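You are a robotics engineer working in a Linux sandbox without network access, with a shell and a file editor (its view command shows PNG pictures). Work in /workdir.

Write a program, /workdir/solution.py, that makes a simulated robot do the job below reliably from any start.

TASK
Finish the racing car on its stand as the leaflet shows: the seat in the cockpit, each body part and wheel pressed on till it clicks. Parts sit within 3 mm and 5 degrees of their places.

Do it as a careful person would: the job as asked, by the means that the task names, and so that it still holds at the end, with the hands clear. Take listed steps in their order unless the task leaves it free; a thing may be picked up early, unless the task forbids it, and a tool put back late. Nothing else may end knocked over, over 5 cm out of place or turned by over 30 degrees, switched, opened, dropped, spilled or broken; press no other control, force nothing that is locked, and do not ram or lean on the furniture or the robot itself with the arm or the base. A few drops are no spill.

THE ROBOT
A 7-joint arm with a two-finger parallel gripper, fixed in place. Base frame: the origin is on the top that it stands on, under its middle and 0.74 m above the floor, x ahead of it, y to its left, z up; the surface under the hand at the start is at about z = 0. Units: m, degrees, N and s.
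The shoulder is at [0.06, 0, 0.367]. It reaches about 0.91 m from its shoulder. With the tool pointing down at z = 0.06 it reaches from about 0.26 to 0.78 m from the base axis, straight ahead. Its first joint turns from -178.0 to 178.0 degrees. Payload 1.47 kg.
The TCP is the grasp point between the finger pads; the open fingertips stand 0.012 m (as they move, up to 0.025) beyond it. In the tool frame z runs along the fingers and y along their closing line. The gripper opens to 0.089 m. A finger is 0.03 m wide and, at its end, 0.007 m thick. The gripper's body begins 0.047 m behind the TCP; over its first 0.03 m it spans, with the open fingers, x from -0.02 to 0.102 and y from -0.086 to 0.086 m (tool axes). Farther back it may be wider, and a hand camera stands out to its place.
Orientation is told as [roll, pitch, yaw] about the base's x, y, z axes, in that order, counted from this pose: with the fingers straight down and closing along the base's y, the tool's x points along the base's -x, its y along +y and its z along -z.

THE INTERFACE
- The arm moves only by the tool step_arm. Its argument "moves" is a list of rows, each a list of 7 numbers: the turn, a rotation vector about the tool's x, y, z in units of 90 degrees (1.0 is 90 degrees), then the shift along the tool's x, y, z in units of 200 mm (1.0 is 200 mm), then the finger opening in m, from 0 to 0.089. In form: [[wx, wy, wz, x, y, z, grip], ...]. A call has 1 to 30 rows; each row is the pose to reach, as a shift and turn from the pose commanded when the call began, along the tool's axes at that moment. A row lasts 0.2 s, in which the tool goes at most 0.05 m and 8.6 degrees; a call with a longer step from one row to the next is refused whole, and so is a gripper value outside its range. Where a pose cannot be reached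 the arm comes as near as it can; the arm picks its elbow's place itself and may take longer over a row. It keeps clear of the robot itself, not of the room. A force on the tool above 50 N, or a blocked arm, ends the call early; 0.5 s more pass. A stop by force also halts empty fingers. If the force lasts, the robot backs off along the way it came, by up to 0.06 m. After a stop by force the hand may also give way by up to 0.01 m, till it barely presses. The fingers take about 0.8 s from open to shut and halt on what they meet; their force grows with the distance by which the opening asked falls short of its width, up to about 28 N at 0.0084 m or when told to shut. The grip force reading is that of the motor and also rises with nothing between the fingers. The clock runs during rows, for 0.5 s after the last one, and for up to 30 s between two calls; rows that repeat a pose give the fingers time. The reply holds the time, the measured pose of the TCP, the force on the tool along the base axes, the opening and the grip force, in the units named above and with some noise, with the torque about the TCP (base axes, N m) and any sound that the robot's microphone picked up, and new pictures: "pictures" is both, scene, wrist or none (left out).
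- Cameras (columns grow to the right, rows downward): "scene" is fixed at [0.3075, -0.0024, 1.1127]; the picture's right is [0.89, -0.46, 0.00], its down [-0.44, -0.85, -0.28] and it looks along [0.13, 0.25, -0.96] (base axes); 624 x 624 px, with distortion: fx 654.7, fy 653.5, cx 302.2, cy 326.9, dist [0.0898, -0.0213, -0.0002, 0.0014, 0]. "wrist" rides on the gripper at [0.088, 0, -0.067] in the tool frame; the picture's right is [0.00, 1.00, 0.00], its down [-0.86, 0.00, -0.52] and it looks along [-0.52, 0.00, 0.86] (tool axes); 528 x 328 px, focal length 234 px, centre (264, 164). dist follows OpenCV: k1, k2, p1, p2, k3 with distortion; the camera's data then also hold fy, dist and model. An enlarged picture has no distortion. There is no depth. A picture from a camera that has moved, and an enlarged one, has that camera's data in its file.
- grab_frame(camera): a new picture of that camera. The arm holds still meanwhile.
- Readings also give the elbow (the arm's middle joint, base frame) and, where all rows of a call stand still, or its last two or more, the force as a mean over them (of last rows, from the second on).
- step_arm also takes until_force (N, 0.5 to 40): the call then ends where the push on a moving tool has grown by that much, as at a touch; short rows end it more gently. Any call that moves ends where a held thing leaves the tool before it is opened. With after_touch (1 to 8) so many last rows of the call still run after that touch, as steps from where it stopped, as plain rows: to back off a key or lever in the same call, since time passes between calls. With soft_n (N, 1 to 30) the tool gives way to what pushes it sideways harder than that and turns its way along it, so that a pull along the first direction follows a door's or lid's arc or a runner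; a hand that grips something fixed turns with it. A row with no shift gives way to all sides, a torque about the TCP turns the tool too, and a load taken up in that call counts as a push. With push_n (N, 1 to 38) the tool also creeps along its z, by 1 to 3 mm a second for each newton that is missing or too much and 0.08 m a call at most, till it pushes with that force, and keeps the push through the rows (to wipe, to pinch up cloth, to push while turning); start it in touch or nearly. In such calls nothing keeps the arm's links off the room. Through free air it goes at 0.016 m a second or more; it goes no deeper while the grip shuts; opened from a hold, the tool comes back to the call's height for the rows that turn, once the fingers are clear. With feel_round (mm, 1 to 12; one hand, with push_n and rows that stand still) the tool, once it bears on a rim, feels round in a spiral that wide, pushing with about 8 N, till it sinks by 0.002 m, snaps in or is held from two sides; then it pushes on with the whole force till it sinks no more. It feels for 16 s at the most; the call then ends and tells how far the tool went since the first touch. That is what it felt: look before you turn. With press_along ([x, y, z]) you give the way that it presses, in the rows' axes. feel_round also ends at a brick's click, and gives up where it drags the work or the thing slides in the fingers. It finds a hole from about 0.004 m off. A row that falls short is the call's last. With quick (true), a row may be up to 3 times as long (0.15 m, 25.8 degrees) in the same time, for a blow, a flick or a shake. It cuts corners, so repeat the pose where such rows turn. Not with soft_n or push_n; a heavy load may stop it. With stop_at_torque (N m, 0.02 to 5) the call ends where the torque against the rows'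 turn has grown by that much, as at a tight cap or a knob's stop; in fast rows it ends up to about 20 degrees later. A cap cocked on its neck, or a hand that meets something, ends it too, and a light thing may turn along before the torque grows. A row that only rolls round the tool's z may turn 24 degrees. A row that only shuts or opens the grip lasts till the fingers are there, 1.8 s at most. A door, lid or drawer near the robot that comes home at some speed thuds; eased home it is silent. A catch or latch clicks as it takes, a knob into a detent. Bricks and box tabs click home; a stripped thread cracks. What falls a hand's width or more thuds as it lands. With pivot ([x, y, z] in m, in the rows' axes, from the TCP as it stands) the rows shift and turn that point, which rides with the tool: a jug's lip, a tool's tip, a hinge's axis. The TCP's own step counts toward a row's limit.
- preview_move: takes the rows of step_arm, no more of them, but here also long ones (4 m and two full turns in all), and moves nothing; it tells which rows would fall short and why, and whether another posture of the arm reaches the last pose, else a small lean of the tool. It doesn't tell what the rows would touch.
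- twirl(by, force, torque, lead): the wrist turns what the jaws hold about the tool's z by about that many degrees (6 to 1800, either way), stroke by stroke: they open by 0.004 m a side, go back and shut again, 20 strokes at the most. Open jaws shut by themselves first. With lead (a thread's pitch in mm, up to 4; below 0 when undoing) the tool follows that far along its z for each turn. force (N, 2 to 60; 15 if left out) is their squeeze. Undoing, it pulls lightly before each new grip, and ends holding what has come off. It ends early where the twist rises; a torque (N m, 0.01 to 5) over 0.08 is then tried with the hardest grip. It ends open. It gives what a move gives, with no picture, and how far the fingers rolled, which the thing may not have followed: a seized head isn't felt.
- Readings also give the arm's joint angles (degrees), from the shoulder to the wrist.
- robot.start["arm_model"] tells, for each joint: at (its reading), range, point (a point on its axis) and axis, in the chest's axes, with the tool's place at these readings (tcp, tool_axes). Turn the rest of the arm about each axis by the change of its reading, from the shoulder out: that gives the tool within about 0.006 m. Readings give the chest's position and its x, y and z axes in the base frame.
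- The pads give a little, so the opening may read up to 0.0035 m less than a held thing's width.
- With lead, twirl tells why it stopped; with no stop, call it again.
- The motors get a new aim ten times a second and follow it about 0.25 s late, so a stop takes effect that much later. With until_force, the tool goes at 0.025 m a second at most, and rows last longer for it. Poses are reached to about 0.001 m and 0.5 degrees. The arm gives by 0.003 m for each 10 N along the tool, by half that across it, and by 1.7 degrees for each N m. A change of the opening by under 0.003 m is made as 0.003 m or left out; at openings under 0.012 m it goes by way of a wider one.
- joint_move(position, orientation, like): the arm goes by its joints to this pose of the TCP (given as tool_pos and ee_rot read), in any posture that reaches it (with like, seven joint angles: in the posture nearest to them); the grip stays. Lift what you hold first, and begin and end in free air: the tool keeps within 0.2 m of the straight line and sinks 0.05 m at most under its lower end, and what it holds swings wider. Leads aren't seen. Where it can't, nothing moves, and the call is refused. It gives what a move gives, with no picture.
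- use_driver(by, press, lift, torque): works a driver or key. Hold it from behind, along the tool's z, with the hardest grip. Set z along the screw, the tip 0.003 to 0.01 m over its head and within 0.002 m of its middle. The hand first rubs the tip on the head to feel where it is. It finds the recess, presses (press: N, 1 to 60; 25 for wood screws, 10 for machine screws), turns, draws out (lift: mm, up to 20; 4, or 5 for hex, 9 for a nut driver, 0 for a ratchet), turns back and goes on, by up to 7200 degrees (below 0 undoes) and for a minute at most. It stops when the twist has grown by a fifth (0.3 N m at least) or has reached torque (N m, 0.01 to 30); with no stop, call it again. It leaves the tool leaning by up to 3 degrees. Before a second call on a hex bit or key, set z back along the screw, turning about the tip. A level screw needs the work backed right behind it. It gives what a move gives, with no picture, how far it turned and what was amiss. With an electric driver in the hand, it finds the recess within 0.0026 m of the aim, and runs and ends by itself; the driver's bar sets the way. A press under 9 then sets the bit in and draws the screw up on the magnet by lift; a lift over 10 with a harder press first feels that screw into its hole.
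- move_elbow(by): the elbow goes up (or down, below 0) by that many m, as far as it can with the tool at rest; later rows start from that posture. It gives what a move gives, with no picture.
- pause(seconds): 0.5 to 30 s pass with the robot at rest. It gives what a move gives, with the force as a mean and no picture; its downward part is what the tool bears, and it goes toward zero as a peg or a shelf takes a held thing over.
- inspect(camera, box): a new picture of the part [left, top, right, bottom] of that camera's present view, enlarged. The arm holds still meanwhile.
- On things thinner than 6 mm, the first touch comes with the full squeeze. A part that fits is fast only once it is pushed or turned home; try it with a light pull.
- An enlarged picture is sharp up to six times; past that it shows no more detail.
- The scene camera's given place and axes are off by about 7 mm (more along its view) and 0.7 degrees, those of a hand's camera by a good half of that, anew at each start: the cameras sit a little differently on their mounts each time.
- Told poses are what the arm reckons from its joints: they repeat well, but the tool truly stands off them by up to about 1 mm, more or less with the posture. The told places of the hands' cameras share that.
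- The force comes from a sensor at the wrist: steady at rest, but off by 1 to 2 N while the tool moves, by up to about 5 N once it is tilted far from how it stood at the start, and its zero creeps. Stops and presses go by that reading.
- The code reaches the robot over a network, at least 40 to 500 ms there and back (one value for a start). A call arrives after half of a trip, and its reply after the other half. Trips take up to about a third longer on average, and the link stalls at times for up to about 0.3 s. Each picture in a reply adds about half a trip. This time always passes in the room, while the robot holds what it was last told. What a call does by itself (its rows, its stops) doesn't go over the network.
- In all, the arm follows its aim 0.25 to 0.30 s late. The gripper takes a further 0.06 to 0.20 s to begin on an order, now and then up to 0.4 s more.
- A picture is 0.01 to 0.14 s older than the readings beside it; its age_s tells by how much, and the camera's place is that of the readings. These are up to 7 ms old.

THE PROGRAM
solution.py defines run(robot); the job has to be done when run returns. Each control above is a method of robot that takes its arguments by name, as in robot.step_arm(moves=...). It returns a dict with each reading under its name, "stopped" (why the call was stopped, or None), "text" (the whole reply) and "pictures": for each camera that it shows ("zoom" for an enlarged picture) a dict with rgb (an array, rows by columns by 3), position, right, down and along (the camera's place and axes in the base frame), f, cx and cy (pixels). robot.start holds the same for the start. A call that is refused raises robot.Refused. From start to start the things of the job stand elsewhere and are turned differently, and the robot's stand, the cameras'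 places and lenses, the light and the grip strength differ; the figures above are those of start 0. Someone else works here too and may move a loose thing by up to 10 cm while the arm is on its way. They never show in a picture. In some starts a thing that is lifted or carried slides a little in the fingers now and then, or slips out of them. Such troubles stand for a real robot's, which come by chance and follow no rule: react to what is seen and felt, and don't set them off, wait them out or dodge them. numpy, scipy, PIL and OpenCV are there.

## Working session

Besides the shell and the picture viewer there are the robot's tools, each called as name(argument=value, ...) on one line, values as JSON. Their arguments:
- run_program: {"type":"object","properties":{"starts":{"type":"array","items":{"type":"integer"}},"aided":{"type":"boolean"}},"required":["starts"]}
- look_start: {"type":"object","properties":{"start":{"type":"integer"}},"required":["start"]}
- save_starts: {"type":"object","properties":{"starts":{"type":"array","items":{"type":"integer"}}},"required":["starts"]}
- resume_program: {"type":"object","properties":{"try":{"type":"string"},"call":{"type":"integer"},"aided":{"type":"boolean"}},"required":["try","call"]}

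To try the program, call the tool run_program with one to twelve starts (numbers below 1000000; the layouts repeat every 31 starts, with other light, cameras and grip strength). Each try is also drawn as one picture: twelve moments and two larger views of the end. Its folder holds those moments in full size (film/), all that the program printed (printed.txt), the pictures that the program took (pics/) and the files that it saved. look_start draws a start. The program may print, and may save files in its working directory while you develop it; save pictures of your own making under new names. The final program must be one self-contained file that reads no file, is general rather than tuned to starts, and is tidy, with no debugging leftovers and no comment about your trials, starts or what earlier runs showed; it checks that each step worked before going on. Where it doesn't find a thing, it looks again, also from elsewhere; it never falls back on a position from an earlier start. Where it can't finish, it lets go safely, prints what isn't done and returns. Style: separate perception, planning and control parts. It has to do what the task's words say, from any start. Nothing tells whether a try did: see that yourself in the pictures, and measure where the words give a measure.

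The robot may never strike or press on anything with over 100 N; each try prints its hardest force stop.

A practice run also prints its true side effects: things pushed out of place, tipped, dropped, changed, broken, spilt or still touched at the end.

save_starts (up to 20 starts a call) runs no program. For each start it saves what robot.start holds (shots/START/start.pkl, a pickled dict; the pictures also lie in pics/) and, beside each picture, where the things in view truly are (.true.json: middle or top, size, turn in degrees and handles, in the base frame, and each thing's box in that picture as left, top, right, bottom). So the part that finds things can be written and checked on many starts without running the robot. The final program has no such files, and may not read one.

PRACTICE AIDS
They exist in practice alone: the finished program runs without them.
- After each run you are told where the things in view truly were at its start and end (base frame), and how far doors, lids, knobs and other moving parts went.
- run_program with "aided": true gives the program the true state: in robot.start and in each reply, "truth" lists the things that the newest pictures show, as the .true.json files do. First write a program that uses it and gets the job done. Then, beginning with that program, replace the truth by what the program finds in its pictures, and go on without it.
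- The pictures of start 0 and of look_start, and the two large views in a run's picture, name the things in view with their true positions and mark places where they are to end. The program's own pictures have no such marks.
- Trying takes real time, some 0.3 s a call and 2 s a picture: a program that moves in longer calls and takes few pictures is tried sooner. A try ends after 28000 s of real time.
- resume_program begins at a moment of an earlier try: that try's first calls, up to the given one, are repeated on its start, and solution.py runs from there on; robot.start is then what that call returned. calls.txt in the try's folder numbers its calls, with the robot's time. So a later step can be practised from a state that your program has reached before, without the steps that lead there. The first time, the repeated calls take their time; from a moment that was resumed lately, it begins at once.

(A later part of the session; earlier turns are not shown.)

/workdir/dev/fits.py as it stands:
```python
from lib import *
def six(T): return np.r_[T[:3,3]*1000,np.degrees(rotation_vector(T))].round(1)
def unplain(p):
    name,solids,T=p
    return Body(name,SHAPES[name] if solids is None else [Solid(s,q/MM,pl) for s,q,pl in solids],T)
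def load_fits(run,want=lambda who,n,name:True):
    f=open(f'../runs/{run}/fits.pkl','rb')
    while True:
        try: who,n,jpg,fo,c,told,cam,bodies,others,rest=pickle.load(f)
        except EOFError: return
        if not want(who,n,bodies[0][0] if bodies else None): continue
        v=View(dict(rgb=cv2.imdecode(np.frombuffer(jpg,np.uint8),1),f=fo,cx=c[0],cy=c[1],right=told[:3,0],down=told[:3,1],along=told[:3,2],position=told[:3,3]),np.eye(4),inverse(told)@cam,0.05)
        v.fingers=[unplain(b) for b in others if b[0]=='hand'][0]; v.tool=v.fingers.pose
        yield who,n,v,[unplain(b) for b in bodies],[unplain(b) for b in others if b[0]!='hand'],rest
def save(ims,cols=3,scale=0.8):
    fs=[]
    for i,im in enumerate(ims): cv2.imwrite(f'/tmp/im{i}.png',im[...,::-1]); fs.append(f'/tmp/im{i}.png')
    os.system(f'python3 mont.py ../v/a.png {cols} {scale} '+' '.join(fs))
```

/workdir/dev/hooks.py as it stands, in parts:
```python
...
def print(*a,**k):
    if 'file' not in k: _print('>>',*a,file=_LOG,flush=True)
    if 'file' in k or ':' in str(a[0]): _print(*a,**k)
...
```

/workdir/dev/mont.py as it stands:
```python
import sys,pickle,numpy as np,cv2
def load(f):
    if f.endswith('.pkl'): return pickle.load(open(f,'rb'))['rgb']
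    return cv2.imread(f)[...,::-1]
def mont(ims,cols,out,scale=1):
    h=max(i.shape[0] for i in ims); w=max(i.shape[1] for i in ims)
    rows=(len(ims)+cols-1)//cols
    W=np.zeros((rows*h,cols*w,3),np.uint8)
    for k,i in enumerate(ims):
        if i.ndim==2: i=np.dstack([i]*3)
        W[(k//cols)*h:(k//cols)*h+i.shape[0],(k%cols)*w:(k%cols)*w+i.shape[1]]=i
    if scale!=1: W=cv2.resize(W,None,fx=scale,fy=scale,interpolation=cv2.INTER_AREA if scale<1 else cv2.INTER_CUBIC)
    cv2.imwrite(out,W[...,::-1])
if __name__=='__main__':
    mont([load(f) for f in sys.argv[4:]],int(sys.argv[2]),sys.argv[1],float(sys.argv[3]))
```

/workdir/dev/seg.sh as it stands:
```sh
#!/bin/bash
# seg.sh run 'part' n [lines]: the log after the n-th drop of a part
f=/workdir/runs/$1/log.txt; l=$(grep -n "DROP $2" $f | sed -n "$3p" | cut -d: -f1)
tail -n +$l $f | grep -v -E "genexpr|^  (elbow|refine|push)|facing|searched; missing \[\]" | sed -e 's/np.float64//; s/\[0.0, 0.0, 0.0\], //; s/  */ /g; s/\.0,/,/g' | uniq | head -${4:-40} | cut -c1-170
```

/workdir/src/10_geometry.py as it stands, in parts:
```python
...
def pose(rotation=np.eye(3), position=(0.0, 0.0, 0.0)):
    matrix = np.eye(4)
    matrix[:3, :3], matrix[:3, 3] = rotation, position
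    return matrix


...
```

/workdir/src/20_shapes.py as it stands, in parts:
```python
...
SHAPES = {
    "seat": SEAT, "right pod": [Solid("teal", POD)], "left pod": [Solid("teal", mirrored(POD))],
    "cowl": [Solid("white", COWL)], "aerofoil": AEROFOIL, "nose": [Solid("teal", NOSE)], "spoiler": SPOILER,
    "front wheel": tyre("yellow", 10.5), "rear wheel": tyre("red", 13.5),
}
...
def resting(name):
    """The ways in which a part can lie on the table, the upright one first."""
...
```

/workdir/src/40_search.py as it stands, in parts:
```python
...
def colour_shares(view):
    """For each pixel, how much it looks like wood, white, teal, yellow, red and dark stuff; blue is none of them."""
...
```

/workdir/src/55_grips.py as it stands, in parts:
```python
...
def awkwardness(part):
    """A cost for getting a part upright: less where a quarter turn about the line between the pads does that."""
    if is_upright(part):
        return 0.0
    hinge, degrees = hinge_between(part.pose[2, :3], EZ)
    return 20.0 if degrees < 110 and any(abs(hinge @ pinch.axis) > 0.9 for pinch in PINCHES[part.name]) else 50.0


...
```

View /workdir/v/a.png

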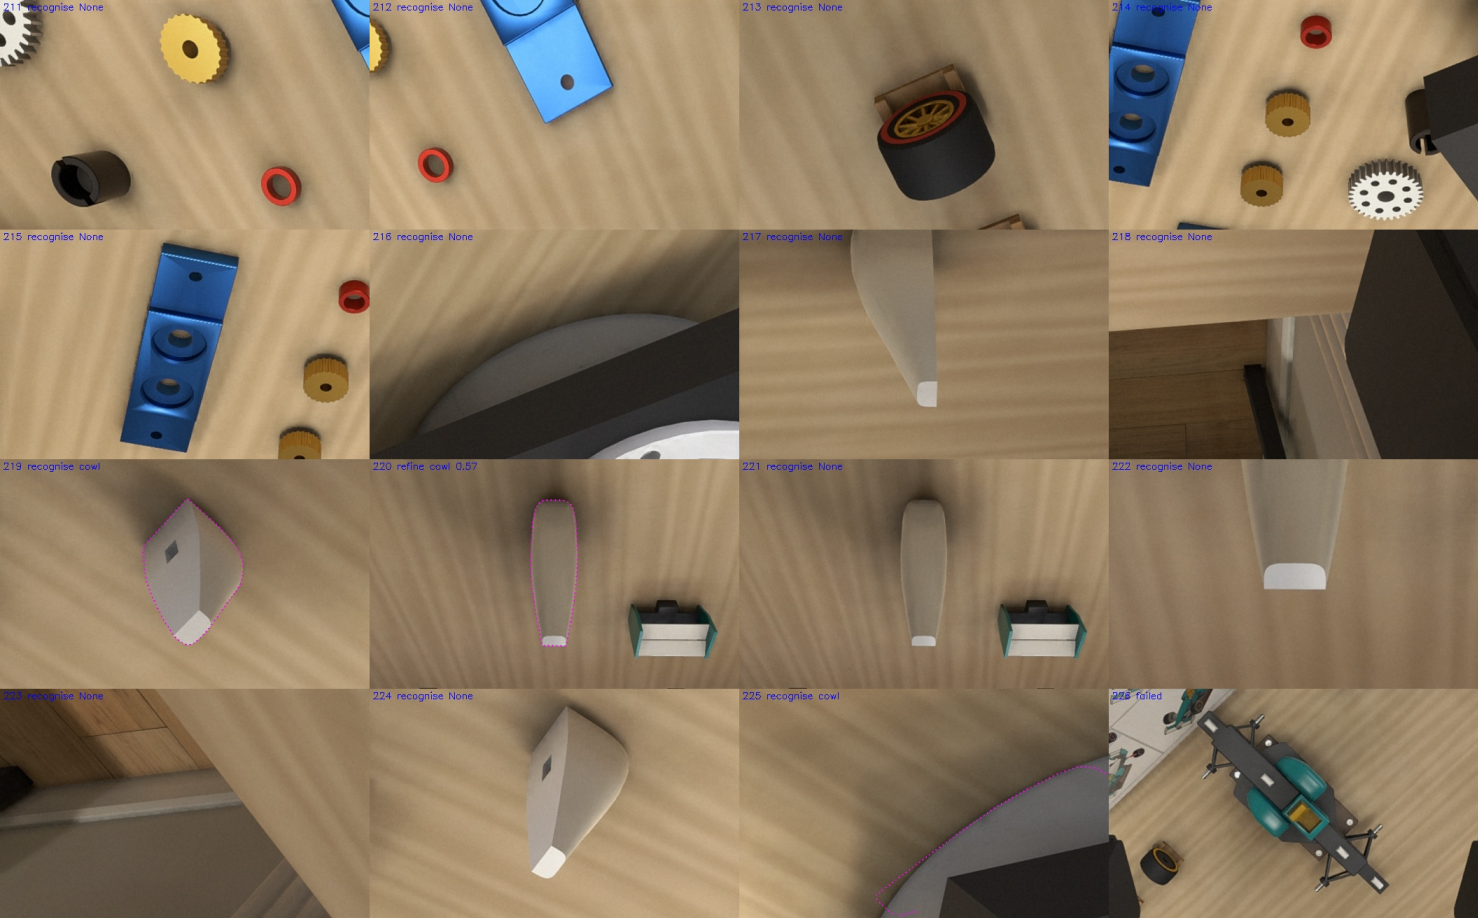

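```bash
cd /workdir; dev/seg.sh 051_start13 cowl 1 46 | grep "^ travel"; cd dev; d=../runs/051_start13; timeout 60 python3 mont.py ../v/a.png 5 0.58 $d/o06[4-9].jpg $d/o07*.jpg $d/o08[0-3].jpg; timeout 100 python3 -c "
from lib import *
for n in SHAPES:
    print(n,[((-r.pose[2,:3]).round(2).tolist(),awkwardness(r)) for r in resting(n)])"
```

```text
 travel -> [ 4.07 0.44 0.42 180. -0. -27. ] j [-6, -28, 9, 138, 7, 43, -5.0] call 363
 travel -> [ 16.88 0.32 0.12 194.14 12.1 9.21] j [1, 6, 10, 150, 18, 36, -7.0] call 369
 travel -> [ 11.53 0.29 0.11 192.17 27.83 -6. ] j [-0, 2, -1, 160, 60, 34, -55.0] call 378
 travel -> [-31.87 0.48 0.06 358.15 61.01 -2.5 ] j [-45, 52, -10, 103, 66, 78, 109.0] call 393
 travel -> [-31.92 0.44 0.42 180. 0. -27. ] j [-30, -28, -1, 138, -1, 43, 1.0] call 401
 travel -> [-30.78 0.5 0.12 189.7 15.09 9.38] j [-32, 31, -4, 110, 21, 51, -11.0] call 408
 travel -> [-20.73 0.47 0.05 114.92 -10.84 15.88] j [-19, 40, 2, 108, -14, 49, -51.0] call 422
 travel -> [-29.28 0.46 0.1 287.01 36.28 -3.92] j [-32, 28, -11, 125, 58, 51, 47.0] call 430
 travel -> [-27.78 0.45 0.11 286.9 22.25 -9.27] j [-24, 20, -10, 135, 58, 31, 50.0] call 439
 travel -> [-28.77 0.43 0.1 282.79 32.22 -18.79] j [-30, 20, -10, 139, 82, 38, 19.0] call 444
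seat [([-0.0, -0.0, -1.0], 0.0), ([1.0, -0.0, -0.0], 20.0), ([-1.0, -0.0, -0.0], 20.0), ([-0.0, 1.0, -0.0], 20.0), ([-0.0, -0.74, 0.68], 50.0)]
right pod [([-0.0, -0.0, -1.0], 0.0), ([-1.0, 0.0, 0.05], 20.0), ([-0.01, 0.08, 1.0], 50.0), ([1.0, 0.01, 0.05], 20.0), ([-0.0, -1.0, -0.0], 20.0)]
left pod [([-0.0, -0.0, -1.0], 0.0), ([1.0, 0.0, 0.05], 20.0), ([0.01, 0.08, 1.0], 50.0), ([-1.0, 0.01, 0.05], 20.0), ([-0.0, -1.0, -0.0], 20.0)]
cowl [([-0.0, -0.0, -1.0], 0.0), ([1.0, 0.01, 0.05], 50.0), ([-1.0, 0.01, 0.05], 50.0), ([-0.01, 0.34, 0.94], 50.0), ([0.5, 0.31, 0.81], 50.0), ([-0.5, 0.31, 0.81], 50.0), ([-0.0, -1.0, -0.0], 20.0)]
aerofoil [([-0.0, -0.0, -1.0], 0.0), ([-0.0, -0.08, 1.0], 50.0), ([-0.0, 1.0, -0.01], 50.0)]
nose [([-0.0, -0.0, -1.0], 0.0), ([-0.01, -0.07, 1.0], 50.0), ([1.0, -0.06, 0.06], 50.0), ([-1.0, -0.06, 0.06], 50.0), ([-0.0, 1.0, -0.0], 20.0)]
spoiler [([-0.0, -0.0, -1.0], 0.0), ([-0.0, 0.98, -0.21], 20.0), ([-0.0, -1.0, -0.05], 20.0), ([-0.0, -0.07, 1.0], 50.0), ([1.0, -0.0, -0.0], 20.0), ([-1.0, -0.0, -0.0], 20.0)]
front wheel [([-0.0, -0.0, -1.0], 0.0), ([1.0, -0.0, -0.0], 20.0), ([-1.0, -0.0, -0.0], 20.0)]
rear wheel [([-0.0, -0.0, -1.0], 0.0), ([1.0, -0.0, -0.0], 20.0), ([-1.0, -0.0, -0.0], 20.0)]
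```

View /workdir/v/a.png

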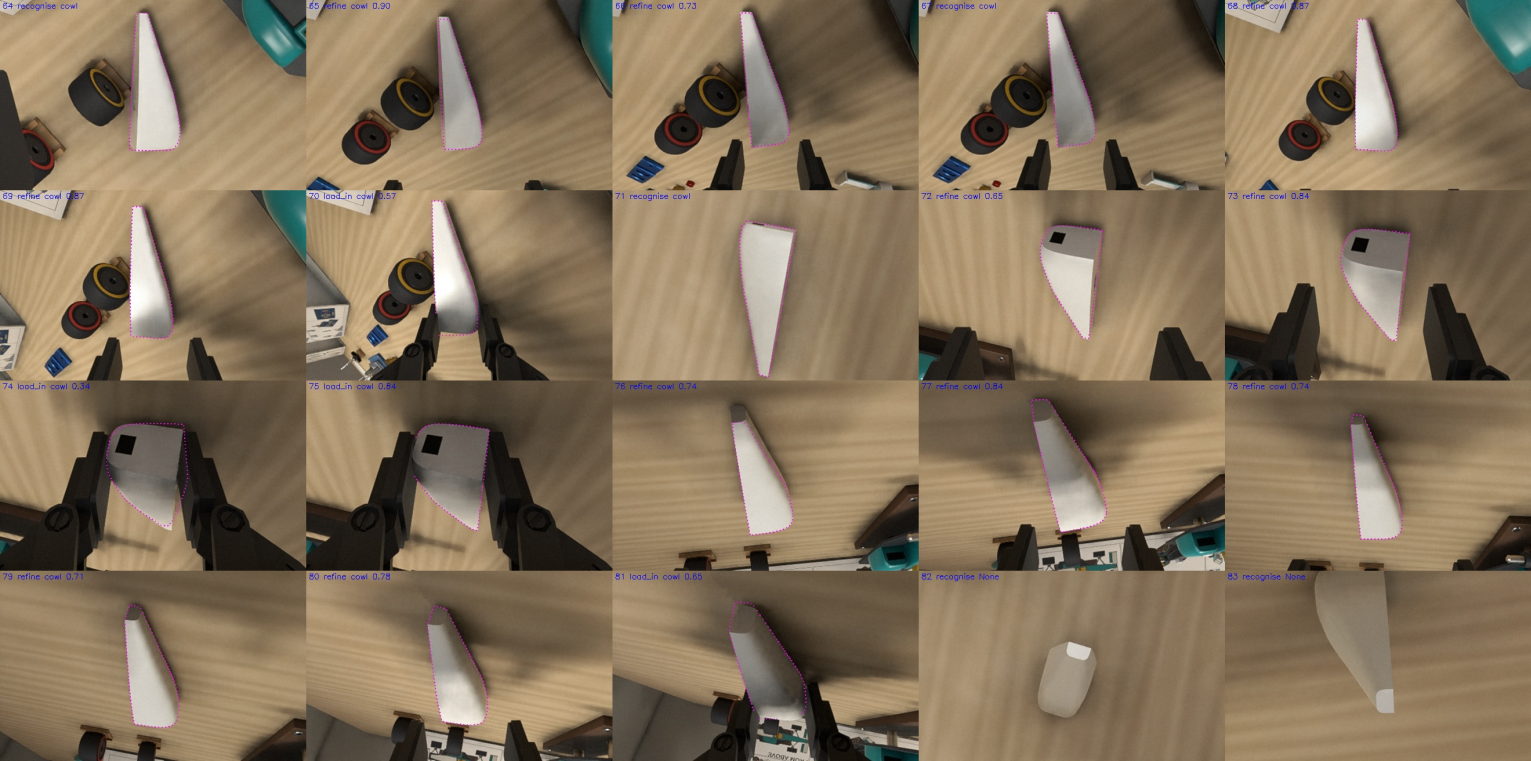

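```bash
cd /workdir/dev; cat > t_shares.py <<'E'
from fits import *
ims=[]
for who,n,v,bodies,known,rest in load_fits(sys.argv[1],lambda who,n,name: str(n) in sys.argv[2:]):
    sh=colour_shares(v); g=v.tints[...,2]-v.tints[...,1]
    ims+= [v.rgb.astype(np.uint8),cv2.applyColorMap((128+g*500).clip(0,255).astype(np.uint8),cv2.COLORMAP_JET)[...,::-1],(sh@np.array([[150,110,60],[255,255,255],[0,160,160],[255,220,0],[255,0,0],[0,0,0]])).clip(0,255).astype(np.uint8)]
save(ims,6,0.48)
E
timeout 100 python3 t_shares.py 051_start13 82 83 85 219 220 224 225 77; grep -n "travel" ../runs/051_start13/log.txt | sed -n '/call 4[5-6][0-9]/p' | cut -c1-150
```

```text
311:  travel -> [-35.58   0.52   0.04 278.19 -58.89   9.54] j [-1.0, 64.0, -20.0, 84.0, -33.0, 71.0, 140.0] call 459
316:  travel -> [-35.66   0.44   0.42 180.     0.   -27.  ] j [-12.0, -29.0, -20.0, 137.0, -16.0, 44.0, 12.0] call 466
```

View /workdir/v/a.png

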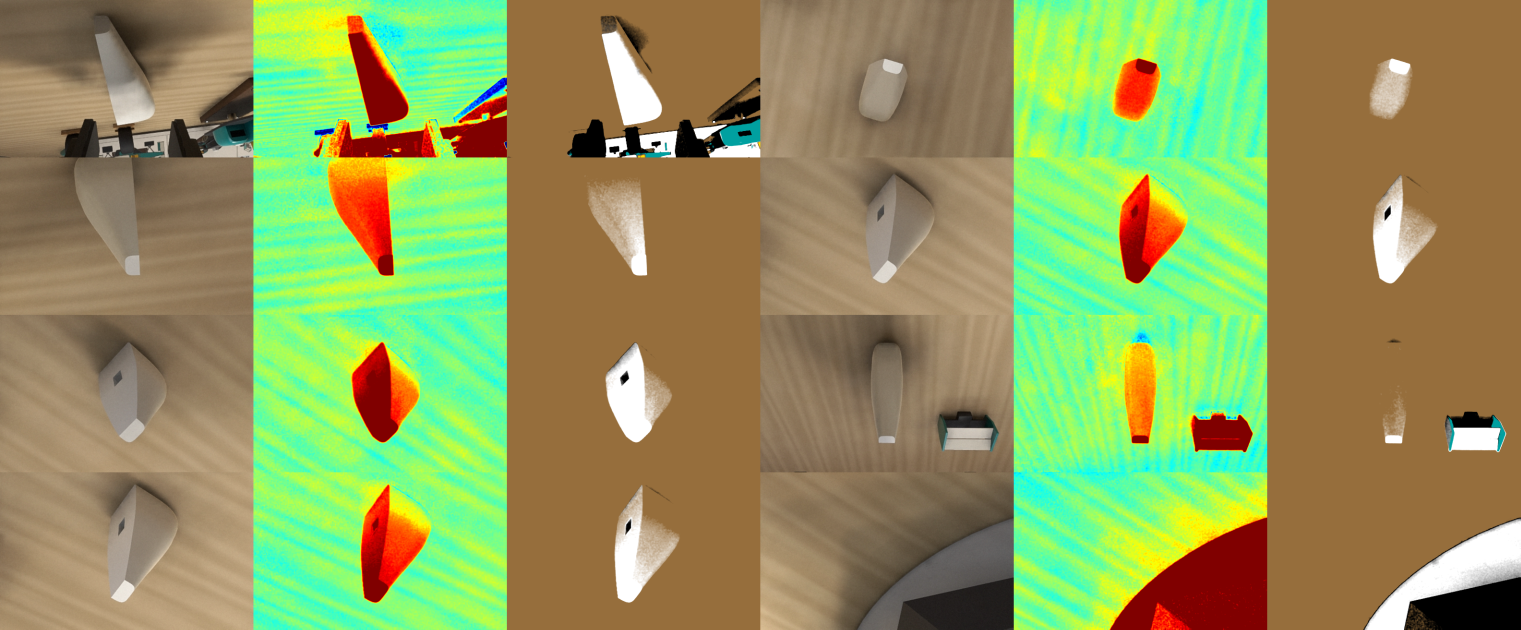

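```bash
cd /workdir; ls; ls src dev; wc -l src/*; cat dev/build.sh
```

```text
dev
pics
runs
shots
solution.py
src
start0
v
dev:
base.py
build.sh
cal0.py
cal17.npy
cal25.npy
chassis.pkl
cowl.pkl
e1.py
e2.py
e3.py
e4.py
e5.py
e6.py
e7.py
e8.py
e9.py
e_common.py
exp_head.py
exp_survey.py
fit_chassis.py
fit_more.py
fit_parts.py
fits.py
foil.pkl
hooks.py
layouts.py
lib.py
m2.py
mont.py
nose.pkl
overlay_scene.py
pod.pkl
rtyre.pkl
seat.pkl
seg.sh
spoiler.pkl
src_v1
src_v2
src_v3
src_v4
src_v5a
src_v5b
subst.py
sum.sh
t1.py
t2.py
t_chassis.py
t_drag.py
t_false.py
t_mc.py
t_multi.py
t_parts.py
t_plan.py
t_rec.py
t_rec1.py
t_route.py
t_seat.py
t_seat2.py
t_shares.py
t_tint.py
t_tipped.py
t_why.py
t_why2.py
t_why3.py
t_why4.py
t_why5.py
t_zone.py
tints.py
ytyre.pkl

src:
10_geometry.py
20_shapes.py
30_edges.py
40_search.py
45_lookout.py
50_routes.py
55_grips.py
60_arm.py
70_job.py
   180 src/10_geometry.py
   204 src/20_shapes.py
   210 src/30_edges.py
   248 src/40_search.py
   202 src/45_lookout.py
   151 src/50_routes.py
   348 src/55_grips.py
   134 src/60_arm.py
   461 src/70_job.py
  2138 total
#!/bin/bash
cd /workdir; cat src/*.py "$@" > solution.py; python3 -m py_compile solution.py && rm -rf __pycache__
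```

```bash
cd /workdir; cat src/10_geometry.py src/20_shapes.py
```

```text
import contextlib
import functools
import itertools
import math
from collections import Counter, namedtuple

import cv2
import numpy as np
from scipy.spatial import ConvexHull

MM = 0.001
EX, EY, EZ = np.eye(3)


# ======================================================================
# Geometry: poses are 4 x 4 matrices, things are unions of convex solids
# ======================================================================

def pose(rotation=np.eye(3), position=(0.0, 0.0, 0.0)):
    matrix = np.eye(4)
    matrix[:3, :3], matrix[:3, 3] = rotation, position
    return matrix


def shift(*xyz):
    return pose(position=xyz[0] if len(xyz) == 1 else xyz)


def unit(vectors):
    return vectors / np.maximum(np.linalg.norm(vectors, axis=-1, keepdims=True), 1e-12)


def rotation(vector):
    return cv2.Rodrigues(np.array(vector, float))[0]


def rotation_vector(matrix):
    return cv2.Rodrigues(np.ascontiguousarray(matrix[:3, :3]))[0].ravel()


def turn(axis, degrees):
    return pose(rotation(np.asarray(axis) * math.radians(degrees)))


def hinge_between(first, second):
    """Axis and degrees of the least turn that takes one unit vector to another."""
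    axis = np.cross(first, second)
    if np.linalg.norm(axis) < 1e-6:
        axis = np.cross(first, EX if abs(first[0]) < 0.9 else EY)
    return axis / np.linalg.norm(axis), math.degrees(math.acos(np.clip(first @ second, -1.0, 1.0)))


def turn_onto(first, second):
    return turn(*hinge_between(first, second))


def nudge(six):
    """The pose for three shifts followed by a rotation vector."""
    return pose(rotation(six[3:6]), six[:3])


def inverse(matrix):
    return pose(matrix[:3, :3].T, -matrix[:3, :3].T @ matrix[:3, 3])


def carry(matrix, points):
    return np.asarray(points) @ matrix[:3, :3].T + matrix[:3, 3]


def heading(matrix):
    """Degrees by which a pose's y axis is turned about the vertical."""
    return math.degrees(math.atan2(-matrix[0, 1], matrix[1, 1]))


def apart(first, second):
    """Distance (m) and angle (degrees) between two poses."""
    step = inverse(first) @ second
    return np.linalg.norm(step[:3, 3]), math.degrees(np.linalg.norm(rotation_vector(step)))


def agree(first, second, distance, degrees):
    return bool(np.less(apart(first, second), (distance, degrees)).all())


def wrap(degrees):
    return (degrees + 180.0) % 360.0 - 180.0


class Solid:
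    """A convex piece, given by points in mm. Its outline is matched to pictures unless it is plain."""

    def __init__(self, stuff, points, plain=False):
        self.stuff, self.plain = stuff, plain
        self.points = np.array(points, float) * MM
        self.planes = np.unique(ConvexHull(self.points).equations.round(7), axis=0)
        self.middle = (self.points.min(0) + self.points.max(0)) / 2
        self.radius = np.linalg.norm(self.points - self.middle, axis=1).max()

    def hit(self, eye, rays):
        """How far each ray from the eye runs till it enters the solid; infinite where it misses."""
        gaps = self.planes[:, :3] @ eye + self.planes[:, 3]
        rates = rays @ self.planes[:, :3].T
        rates[np.abs(rates) < 1e-9] = 1e-9
        runs = -gaps / rates
        enter = np.where(rates < 0, runs, 0.0).max(1)
        leave = np.where(rates > 0, runs, np.inf).min(1)
        return np.where(enter < leave, enter, np.inf)

    def gap(self, points):
        """How far all the points lie outside one and the same face."""
        return ((points @ self.planes[:, :3].T).min(0) + self.planes[:, 3]).max()


class Body:
    """A named shape at a pose, with the views in which it has been seen there."""

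    def __init__(self, name, solids, where=np.eye(4)):
        self.name, self.solids, self.pose, self.seen_in = name, solids, where, []
        self.points = [carry(where, solid.points) for solid in solids]
        self.lows = np.array([points.min(0) for points in self.points])
        self.highs = np.array([points.max(0) for points in self.points])
        self.low, self.high = self.lows.min(0), self.highs.max(0)
        self.middle = (self.low + self.high) / 2

    def at(self, where):
        return Body(self.name, self.solids, where)

    def off(self, other):
        """How far the same shape at another pose is off this one, at its farthest point."""
        return np.linalg.norm(np.concatenate(self.points) - np.concatenate(other.points), axis=1).max()

    def gap(self, others, enough):
        """A lower bound on the distance from the other bodies, negative in a clash; at most what is enough."""
        least = enough
        for other in others:
            if max((other.low - self.high).max(), (self.low - other.high).max()) >= least:
                continue
            boxes = np.maximum(other.lows - self.highs[:, None], self.lows[:, None] - other.highs).max(2)
            into_own, into_other = inverse(self.pose), inverse(other.pose)
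            for mine, theirs in np.argwhere(boxes < least):
                gap = max(boxes[mine, theirs], self.solids[mine].gap(carry(into_own, other.points[theirs])))
                if gap < least:
                    least = min(least, max(gap, other.solids[theirs].gap(carry(into_other, self.points[mine]))))
        return least


def corners(x, y, z, bevel=0.0):
    """Corner points of a box with these ranges, its edges cut by the bevel."""
    if not bevel:
        return list(itertools.product(x, y, z))
    inner = [(low + bevel, high - bevel) for low, high in (x, y, z)]
    return corners(x, *inner[1:]) + corners(inner[0], y, inner[2]) + corners(*inner[:2], z)


def prism(x, outline):
    """Points of an outline in y and z, drawn out over a range of x."""
    return [(side, y, z) for side in x for y, z in outline]


def lathe(y, z, profile, sides=20):
    """Points of a round piece along x through (y, z); the profile lists (x, radius)."""
    angles = np.arange(sides) * 2 * math.pi / sides
    return [(x, y + r * math.cos(a), z + r * math.sin(a)) for x, r in profile for a in angles]


def loft(stations, squareness):
    """Points of a shell on a flat foot; the stations list (y, left, right, height)."""
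    angles = np.radians([0, 6, 18, 32, 45, 58, 72, 84, 90])
    arch = np.c_[np.cos(angles), np.sin(angles)].clip(0) ** (2 / squareness)
    arch = np.r_[arch, arch[:-1] * [-1, 1]]
    return [((left + right) / 2 + (right - left) / 2 * across, y, height * up)
            for y, left, right, height in stations for across, up in arch]


def mirrored(points):
    return [(-x, y, z) for x, y, z in points]


def both_sides(stuff, points, plain=False):
    return [Solid(stuff, points, plain), Solid(stuff, mirrored(points), plain)]


# ======================================================================
# The kit, in mm. The car's nose points along -y; parts stand on z = 0
# ======================================================================

def span(half, middle=0.0):
    return middle - half, middle + half


def stud(x, y, z):
    return (corners(span(3, x), span(7, y), (z, z + 4.9)) + corners(span(1.5, x), span(5.5, y), (z + 6.4,)))


def axle(y, collar):
    """Collar, stub and wishbones on both sides; the collar's outer face stands at x = collar."""
    wishbones = corners((10,), span(19, y), (33, 48)) + corners((collar - 5,), span(3, y), span(3, AXLE_HEIGHT))
    return (both_sides("dark", lathe(y, AXLE_HEIGHT, [(collar - 4.75, 5.9), (collar, 5.9)]))
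            + both_sides("steel", lathe(y, AXLE_HEIGHT, [(collar, 2.9), (collar + 12.3, 2.9)], 8), plain=True)
            + both_sides("dark", wishbones, plain=True))


def tyre(ring, half):
    return ([Solid("dark", lathe(0, 0, [(-half, 18.4), (2 - half, 20.9), (half - 2, 20.9), (half, 18.4)], 32))]
            + both_sides(ring, lathe(0, 0, [(half - 0.1, 18.05), (half + 0.05, 18.05)], 24))
            + both_sides("dark", lathe(0, 0, [(half - 0.1, 15.25), (half + 0.1, 15.25)], 24))
            + [Solid("gold", lathe(0, 0, [(half, HUB_RADIUS), (half + 0.15, HUB_RADIUS)], 16), plain=True)])


def symmetric_loft(stations, squareness):
    return loft([(y, -half, half, height) for y, half, height in stations], squareness)


AXLE_HEIGHT, HUB_RADIUS = 49.6, 12.5
FRONT_AXLE, REAR_AXLE = -82.7, 93.3
FLOOR_PLAN = [(16, -50.6), (41.9, -20.7), (41.9, 57.2), (16, 69.1)]
CHASSIS = [
    Solid("dark", corners(span(7.9), (-144.6, -100), (29.0, 32.7), 0.4)),
    Solid("dark", corners(span(11.85), (-102.5, -38.8), (31.0, 49.5), 1.1)),
    Solid("dark", corners(span(14.8), (5.4, 113.0), (30.7, 49.3), 1.1)),
    Solid("dark", corners(span(9.9), (110, 139.15), (33.5, 49.3), 1.1)),
    Solid("dark", [(side * x, y, z) for x, y in FLOOR_PLAN for side in (-1, 1) for z in (30.7, 33.25)]),
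    Solid("brown", corners(span(33.9), (-73.7, 76.0), (0, 9.1), 0.4)),
    Solid("teal", corners(span(15), (-38.8, -32.15), (33.25, 55.5), 0.9)),
    Solid("teal", corners(span(15), (0.55, 5.4), (33.25, 55.5), 0.9)),
    Solid("teal", corners(span(14), (-37, 4), (33.25, 36.0)), plain=True),
    *both_sides("teal", corners((10.4, 15), (-38.8, 5.4), (33.25, 55.5), 0.9)),
    *[Solid("white", stud(*at)) for at in [(0, -130.8, 32.7), (0, -72.75, 49.5), (0, 41.3, 49.3), (0, 125.25, 49.3),
                                           (28.55, 17.3, 33.25), (-28.55, 17.3, 33.25)]],
    *axle(FRONT_AXLE, 39.9),
    *axle(REAR_AXLE, 35.9),
]
SEAT = [
    Solid("yellow", corners(span(9.9), span(15.85), (0, 8.85), 0.9)),
    Solid("yellow", prism(span(9), [(0.15, 8.5), (15.85, 8.5), (15.9, 34.8), (15, 35.7), (9.7, 35.7), (8.8, 34.8)])
          + prism(span(9.9), [(1.05, 8.5), (14.95, 8.5), (15, 34.8), (9.7, 34.8)])),
]
POD = loft([(y, -12.8, outer, height) for y, outer, height in [
    (-28.4, 10.9, 20.1), (-25.4, 12.15, 22.5), (-19.3, 12.6, 23.05), (-8.1, 12.65, 22.6), (2, 12.6, 21.75),
    (10.15, 10.7, 19.3), (18.3, 7.5, 15.9), (28.4, -0.1, 9.45)]], 4.7)
NOSE = symmetric_loft([(-50.3, 4.3, 4.5), (-44.3, 6.1, 6.9), (-34.2, 7.85, 9.8), (-20.1, 9.5, 12.85), (0, 11.1, 15.7),
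                       (25.2, 12.5, 17.4), (50.3, 13.6, 17.85)], 4.9)
COWL = symmetric_loft([(-50.45, 13.15, 32.9), (-46.4, 14.15, 35.2), (-38.4, 14.7, 35.2), (-26.2, 14.65, 33.0),
                       (-12.1, 14.55, 29.4), (5, 12.9, 23.05), (28.3, 9.85, 14.3), (50.45, 6.05, 6.9)], 4.2)
AEROFOIL = [
    Solid("white", corners(span(8), (-9.6, 12.3), (0, 13), 0.7)),
    *both_sides("white", prism((8, 49.9), [(-13.3, 0.65), (-13.3, 1.65), (3.35, 3.6), (3.35, 2.1)])),
    *both_sides("teal", prism((13.1, 49.9), [(3.4, 4.65), (3.4, 3.45), (12.8, 9.3), (12.8, 10.5)])),
    *both_sides("white", prism((49.9, 52.3), [(-14.45, 0), (14, 0), (14.2, 14.8), (-2.2, 13.2), (-14.45, 6.1)])),
]
SPOILER = [
    *both_sides("teal", prism((26.1, 28.25), [(-7, 0), (9.5, 0), (13.55, 19), (13.6, 40.7), (-13.1, 38.7), (-13.1, 20.2)])),
    Solid("white", prism(span(26.1), [(-11.15, 28.85), (-11.15, 28.5), (1.45, 31.65), (1.45, 32.0)])),
    Solid("white", prism(span(26.1), [(1.9, 33.15), (1.9, 32.8), (12.55, 38.75), (12.55, 39.1)])),
    Solid("dark", corners(span(7.9), (-12.05, 9.5), (0, 9.9), 0.6)),
    Solid("dark", corners(span(26.1), (-6.7, 8.2), (9.1, 9.8))),
]
SHAPES = {
    "seat": SEAT, "right pod": [Solid("teal", POD)], "left pod": [Solid("teal", mirrored(POD))],
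    "cowl": [Solid("white", COWL)], "aerofoil": AEROFOIL, "nose": [Solid("teal", NOSE)], "spoiler": SPOILER,
    "front wheel": tyre("yellow", 10.5), "rear wheel": tyre("red", 13.5),
}
CRADLE = [Solid("wood", corners(span(18), span(15), (0, 1.5))),
          Solid("wood", corners(span(18), (11, 15), (0, 5))), Solid("wood", corners(span(18), (-15, -11), (0, 5)))]
LEAFLET = [Solid("white", prism(span(212.5), [(-3, 0), (139, 268), (148, 268), (160, 0)]), plain=True)]
ROBOT_STAND = Body("stand", [Solid("dark", corners((-235, 145), (-135, 225), (65, 100)), plain=True),
                             Solid("white", corners(span(75, 60), span(75), (100, 450)), plain=True)])
FULL_OPENING = 0.089
FINGER_ENDS = [0, 1, 3, 4]


def is_wheel(body):
    return body.name.endswith("wheel")


def tipped(body):
    """Degrees by which a part is off standing upright; a wheel stands on its tread."""
    if is_wheel(body):
        return math.degrees(math.asin(min(1.0, abs(body.pose[2, 0]))))
    return math.degrees(math.acos(np.clip(body.pose[2, 2], -1.0, 1.0)))


def is_upright(body):
    return tipped(body) < 10


def lies_flat(body):
    """Whether a part rests on the table alone, rather than being propped up on something."""
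    slack = 3 if is_upright(body) else 9
    slant = min(hinge_between(body.pose[2, :3], rest.pose[2, :3])[1] for rest in resting(body.name))
    return body.low[2] < 3.5 * MM and min(slant, tipped(body)) < slack


def spun_towards(wheel, direction):
    """A wheel turned on its axle so that its z axis comes nearest to the direction."""
    local = wheel.pose[:3, :3].T @ direction
    return wheel.at(wheel.pose @ turn(EX, math.degrees(math.atan2(-local[1], local[2]))))


def on_table(body):
    """The body moved so that it touches the table, with its middle over the origin."""
    return body.at(shift(*-body.middle[:2], -body.low[2]) @ body.pose)


@functools.cache
def balanced_points(name):
    """A part's outermost points, counted from its centre of mass."""
    points = np.concatenate([solid.points for solid in SHAPES[name]])
    wedges = np.concatenate([solid.points[ConvexHull(solid.points).simplices] for solid in SHAPES[name]])
    tips = np.concatenate([[solid.points.mean(0)] * len(ConvexHull(solid.points).simplices) for solid in SHAPES[name]])
    volumes = np.abs(np.linalg.det(wedges - tips[:, None]))
    return points[ConvexHull(points).vertices] - volumes @ (wedges.sum(1) + tips) / 4 / volumes.sum()


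@functools.cache
def resting(name):
    """The ways in which a part can lie on the table, the upright one first."""
    part, points = Body(name, SHAPES[name]), balanced_points(name)
    downs = [-EZ]
    faces = ConvexHull(points).equations
    for down in (EX, -EX) if is_wheel(part) else faces[np.argsort(-faces[:, 3]), :3]:
        ring = [down + 0.14 * np.cross(down, way) for way in itertools.product((-0.7, 0, 0.7), repeat=3)]
        heights = (points @ np.transpose(ring / np.linalg.norm(ring, axis=1, keepdims=True))).max(0)
        if (points @ down).max() < min(heights.min() + 1e-6, 45 * MM) and (np.array(downs) @ down).max() < 0.9:
            downs.append(down)
    return [on_table(part.at(turn_onto(down, -EZ))) for down in downs]


@functools.cache
def propped(name):
    """Rough guesses at how a part may lie when it has fallen on something: leaning on it, or on top of it."""
    leaning = [on_table(rest.at(turn(axis, angle) @ rest.pose)) for rest in resting(name)
               for axis in (EX, EY) for angle in (-30, 30)]
    return leaning + [rest.at(shift(0, 0, 0.04) @ rest.pose) for rest in resting(name) + leaning]


@functools.cache
def tumbles(name):
    """Directions in a part's axes that may point down as it is let go, such that it is sure how it comes to rest.

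    Also gives for each the number of that way of lying, how far (mm) the part's middle falls for it, and the degrees
    by which it may be off without falling another way."""
    points, rests = balanced_points(name), np.array([-rest.pose[2, :3] for rest in resting(name)])
    levels, angles = np.linspace(-1, 1, 1500), np.arange(1500) * math.pi * (3 - math.sqrt(5))
    downs = starts = np.c_[np.sqrt(1 - levels ** 2)[:, None] * np.c_[np.cos(angles), np.sin(angles)], levels]
    for stride in np.linspace(0.05, 0.005, 120):
        touching = points[(downs @ points.T).argmax(1)]
        downs = unit(downs - stride * unit(touching - downs * (touching * downs).sum(1, keepdims=True)))
    ends = np.where((downs @ rests.T).max(1) > 0.97, (downs @ rests.T).argmax(1), -1)
    starts, ends = np.r_[rests, starts], np.r_[np.arange(len(rests)), ends]
    heights = (starts @ points.T).max(1) / MM
    falls = heights - heights[ends]
    margins = np.degrees(np.arccos(np.where(ends[:, None] == ends, -1, starts @ starts.T).max(1)))
    sure = (ends >= 0) & ((margins > 14) | (falls == 0))
    return starts[sure], ends[sure], falls[sure], margins[sure]


def fingertip(opening):
    """How far the fingertips stand beyond the TCP; the fingers swing on links."""
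    return math.sqrt(0.055 ** 2 - (opening / 2 - 0.009) ** 2) - 0.030


@functools.cache
def hand_solids(millimetres):
    inner, tip = millimetres / 2, fingertip(millimetres * MM) / MM
    finger = [corners(span(16), (inner, inner + 7), (tip - 52, tip)),
              corners(span(9), (inner, inner + 7), (tip - 5,)) + corners(span(9), (inner, inner + 14), (tip - 52, tip - 13)),
              corners(span(19), (max(inner - 6, 0), inner + 22), (tip - 40,))
              + corners(span(19), (0, inner + 42), (-80, min(tip - 52, -47)))]
    rest = [corners(span(38), span(52), (-140, -70)), corners((72, 105), span(17), (-90, -54)),
            corners((30, 90), span(17), (-135, -85)), corners((-63, -38), span(25), (-125, -78)),
            corners(span(48), span(48), (-290, -140), 14)]
    return [Solid("dark", points, plain=True)
            for points in finger + [[(x, -y, z) for x, y, z in points] for points in finger] + rest]


def hand(tool, opening):
    """The gripper with its camera and wrist, in the tool's axes."""
    return Body("hand", hand_solids(round(opening / MM)), tool)


def fingers(tool, opening):
    """The part of the hand that its camera sees."""
    return Body("hand", hand_solids(round(opening / MM))[:6], tool)
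```

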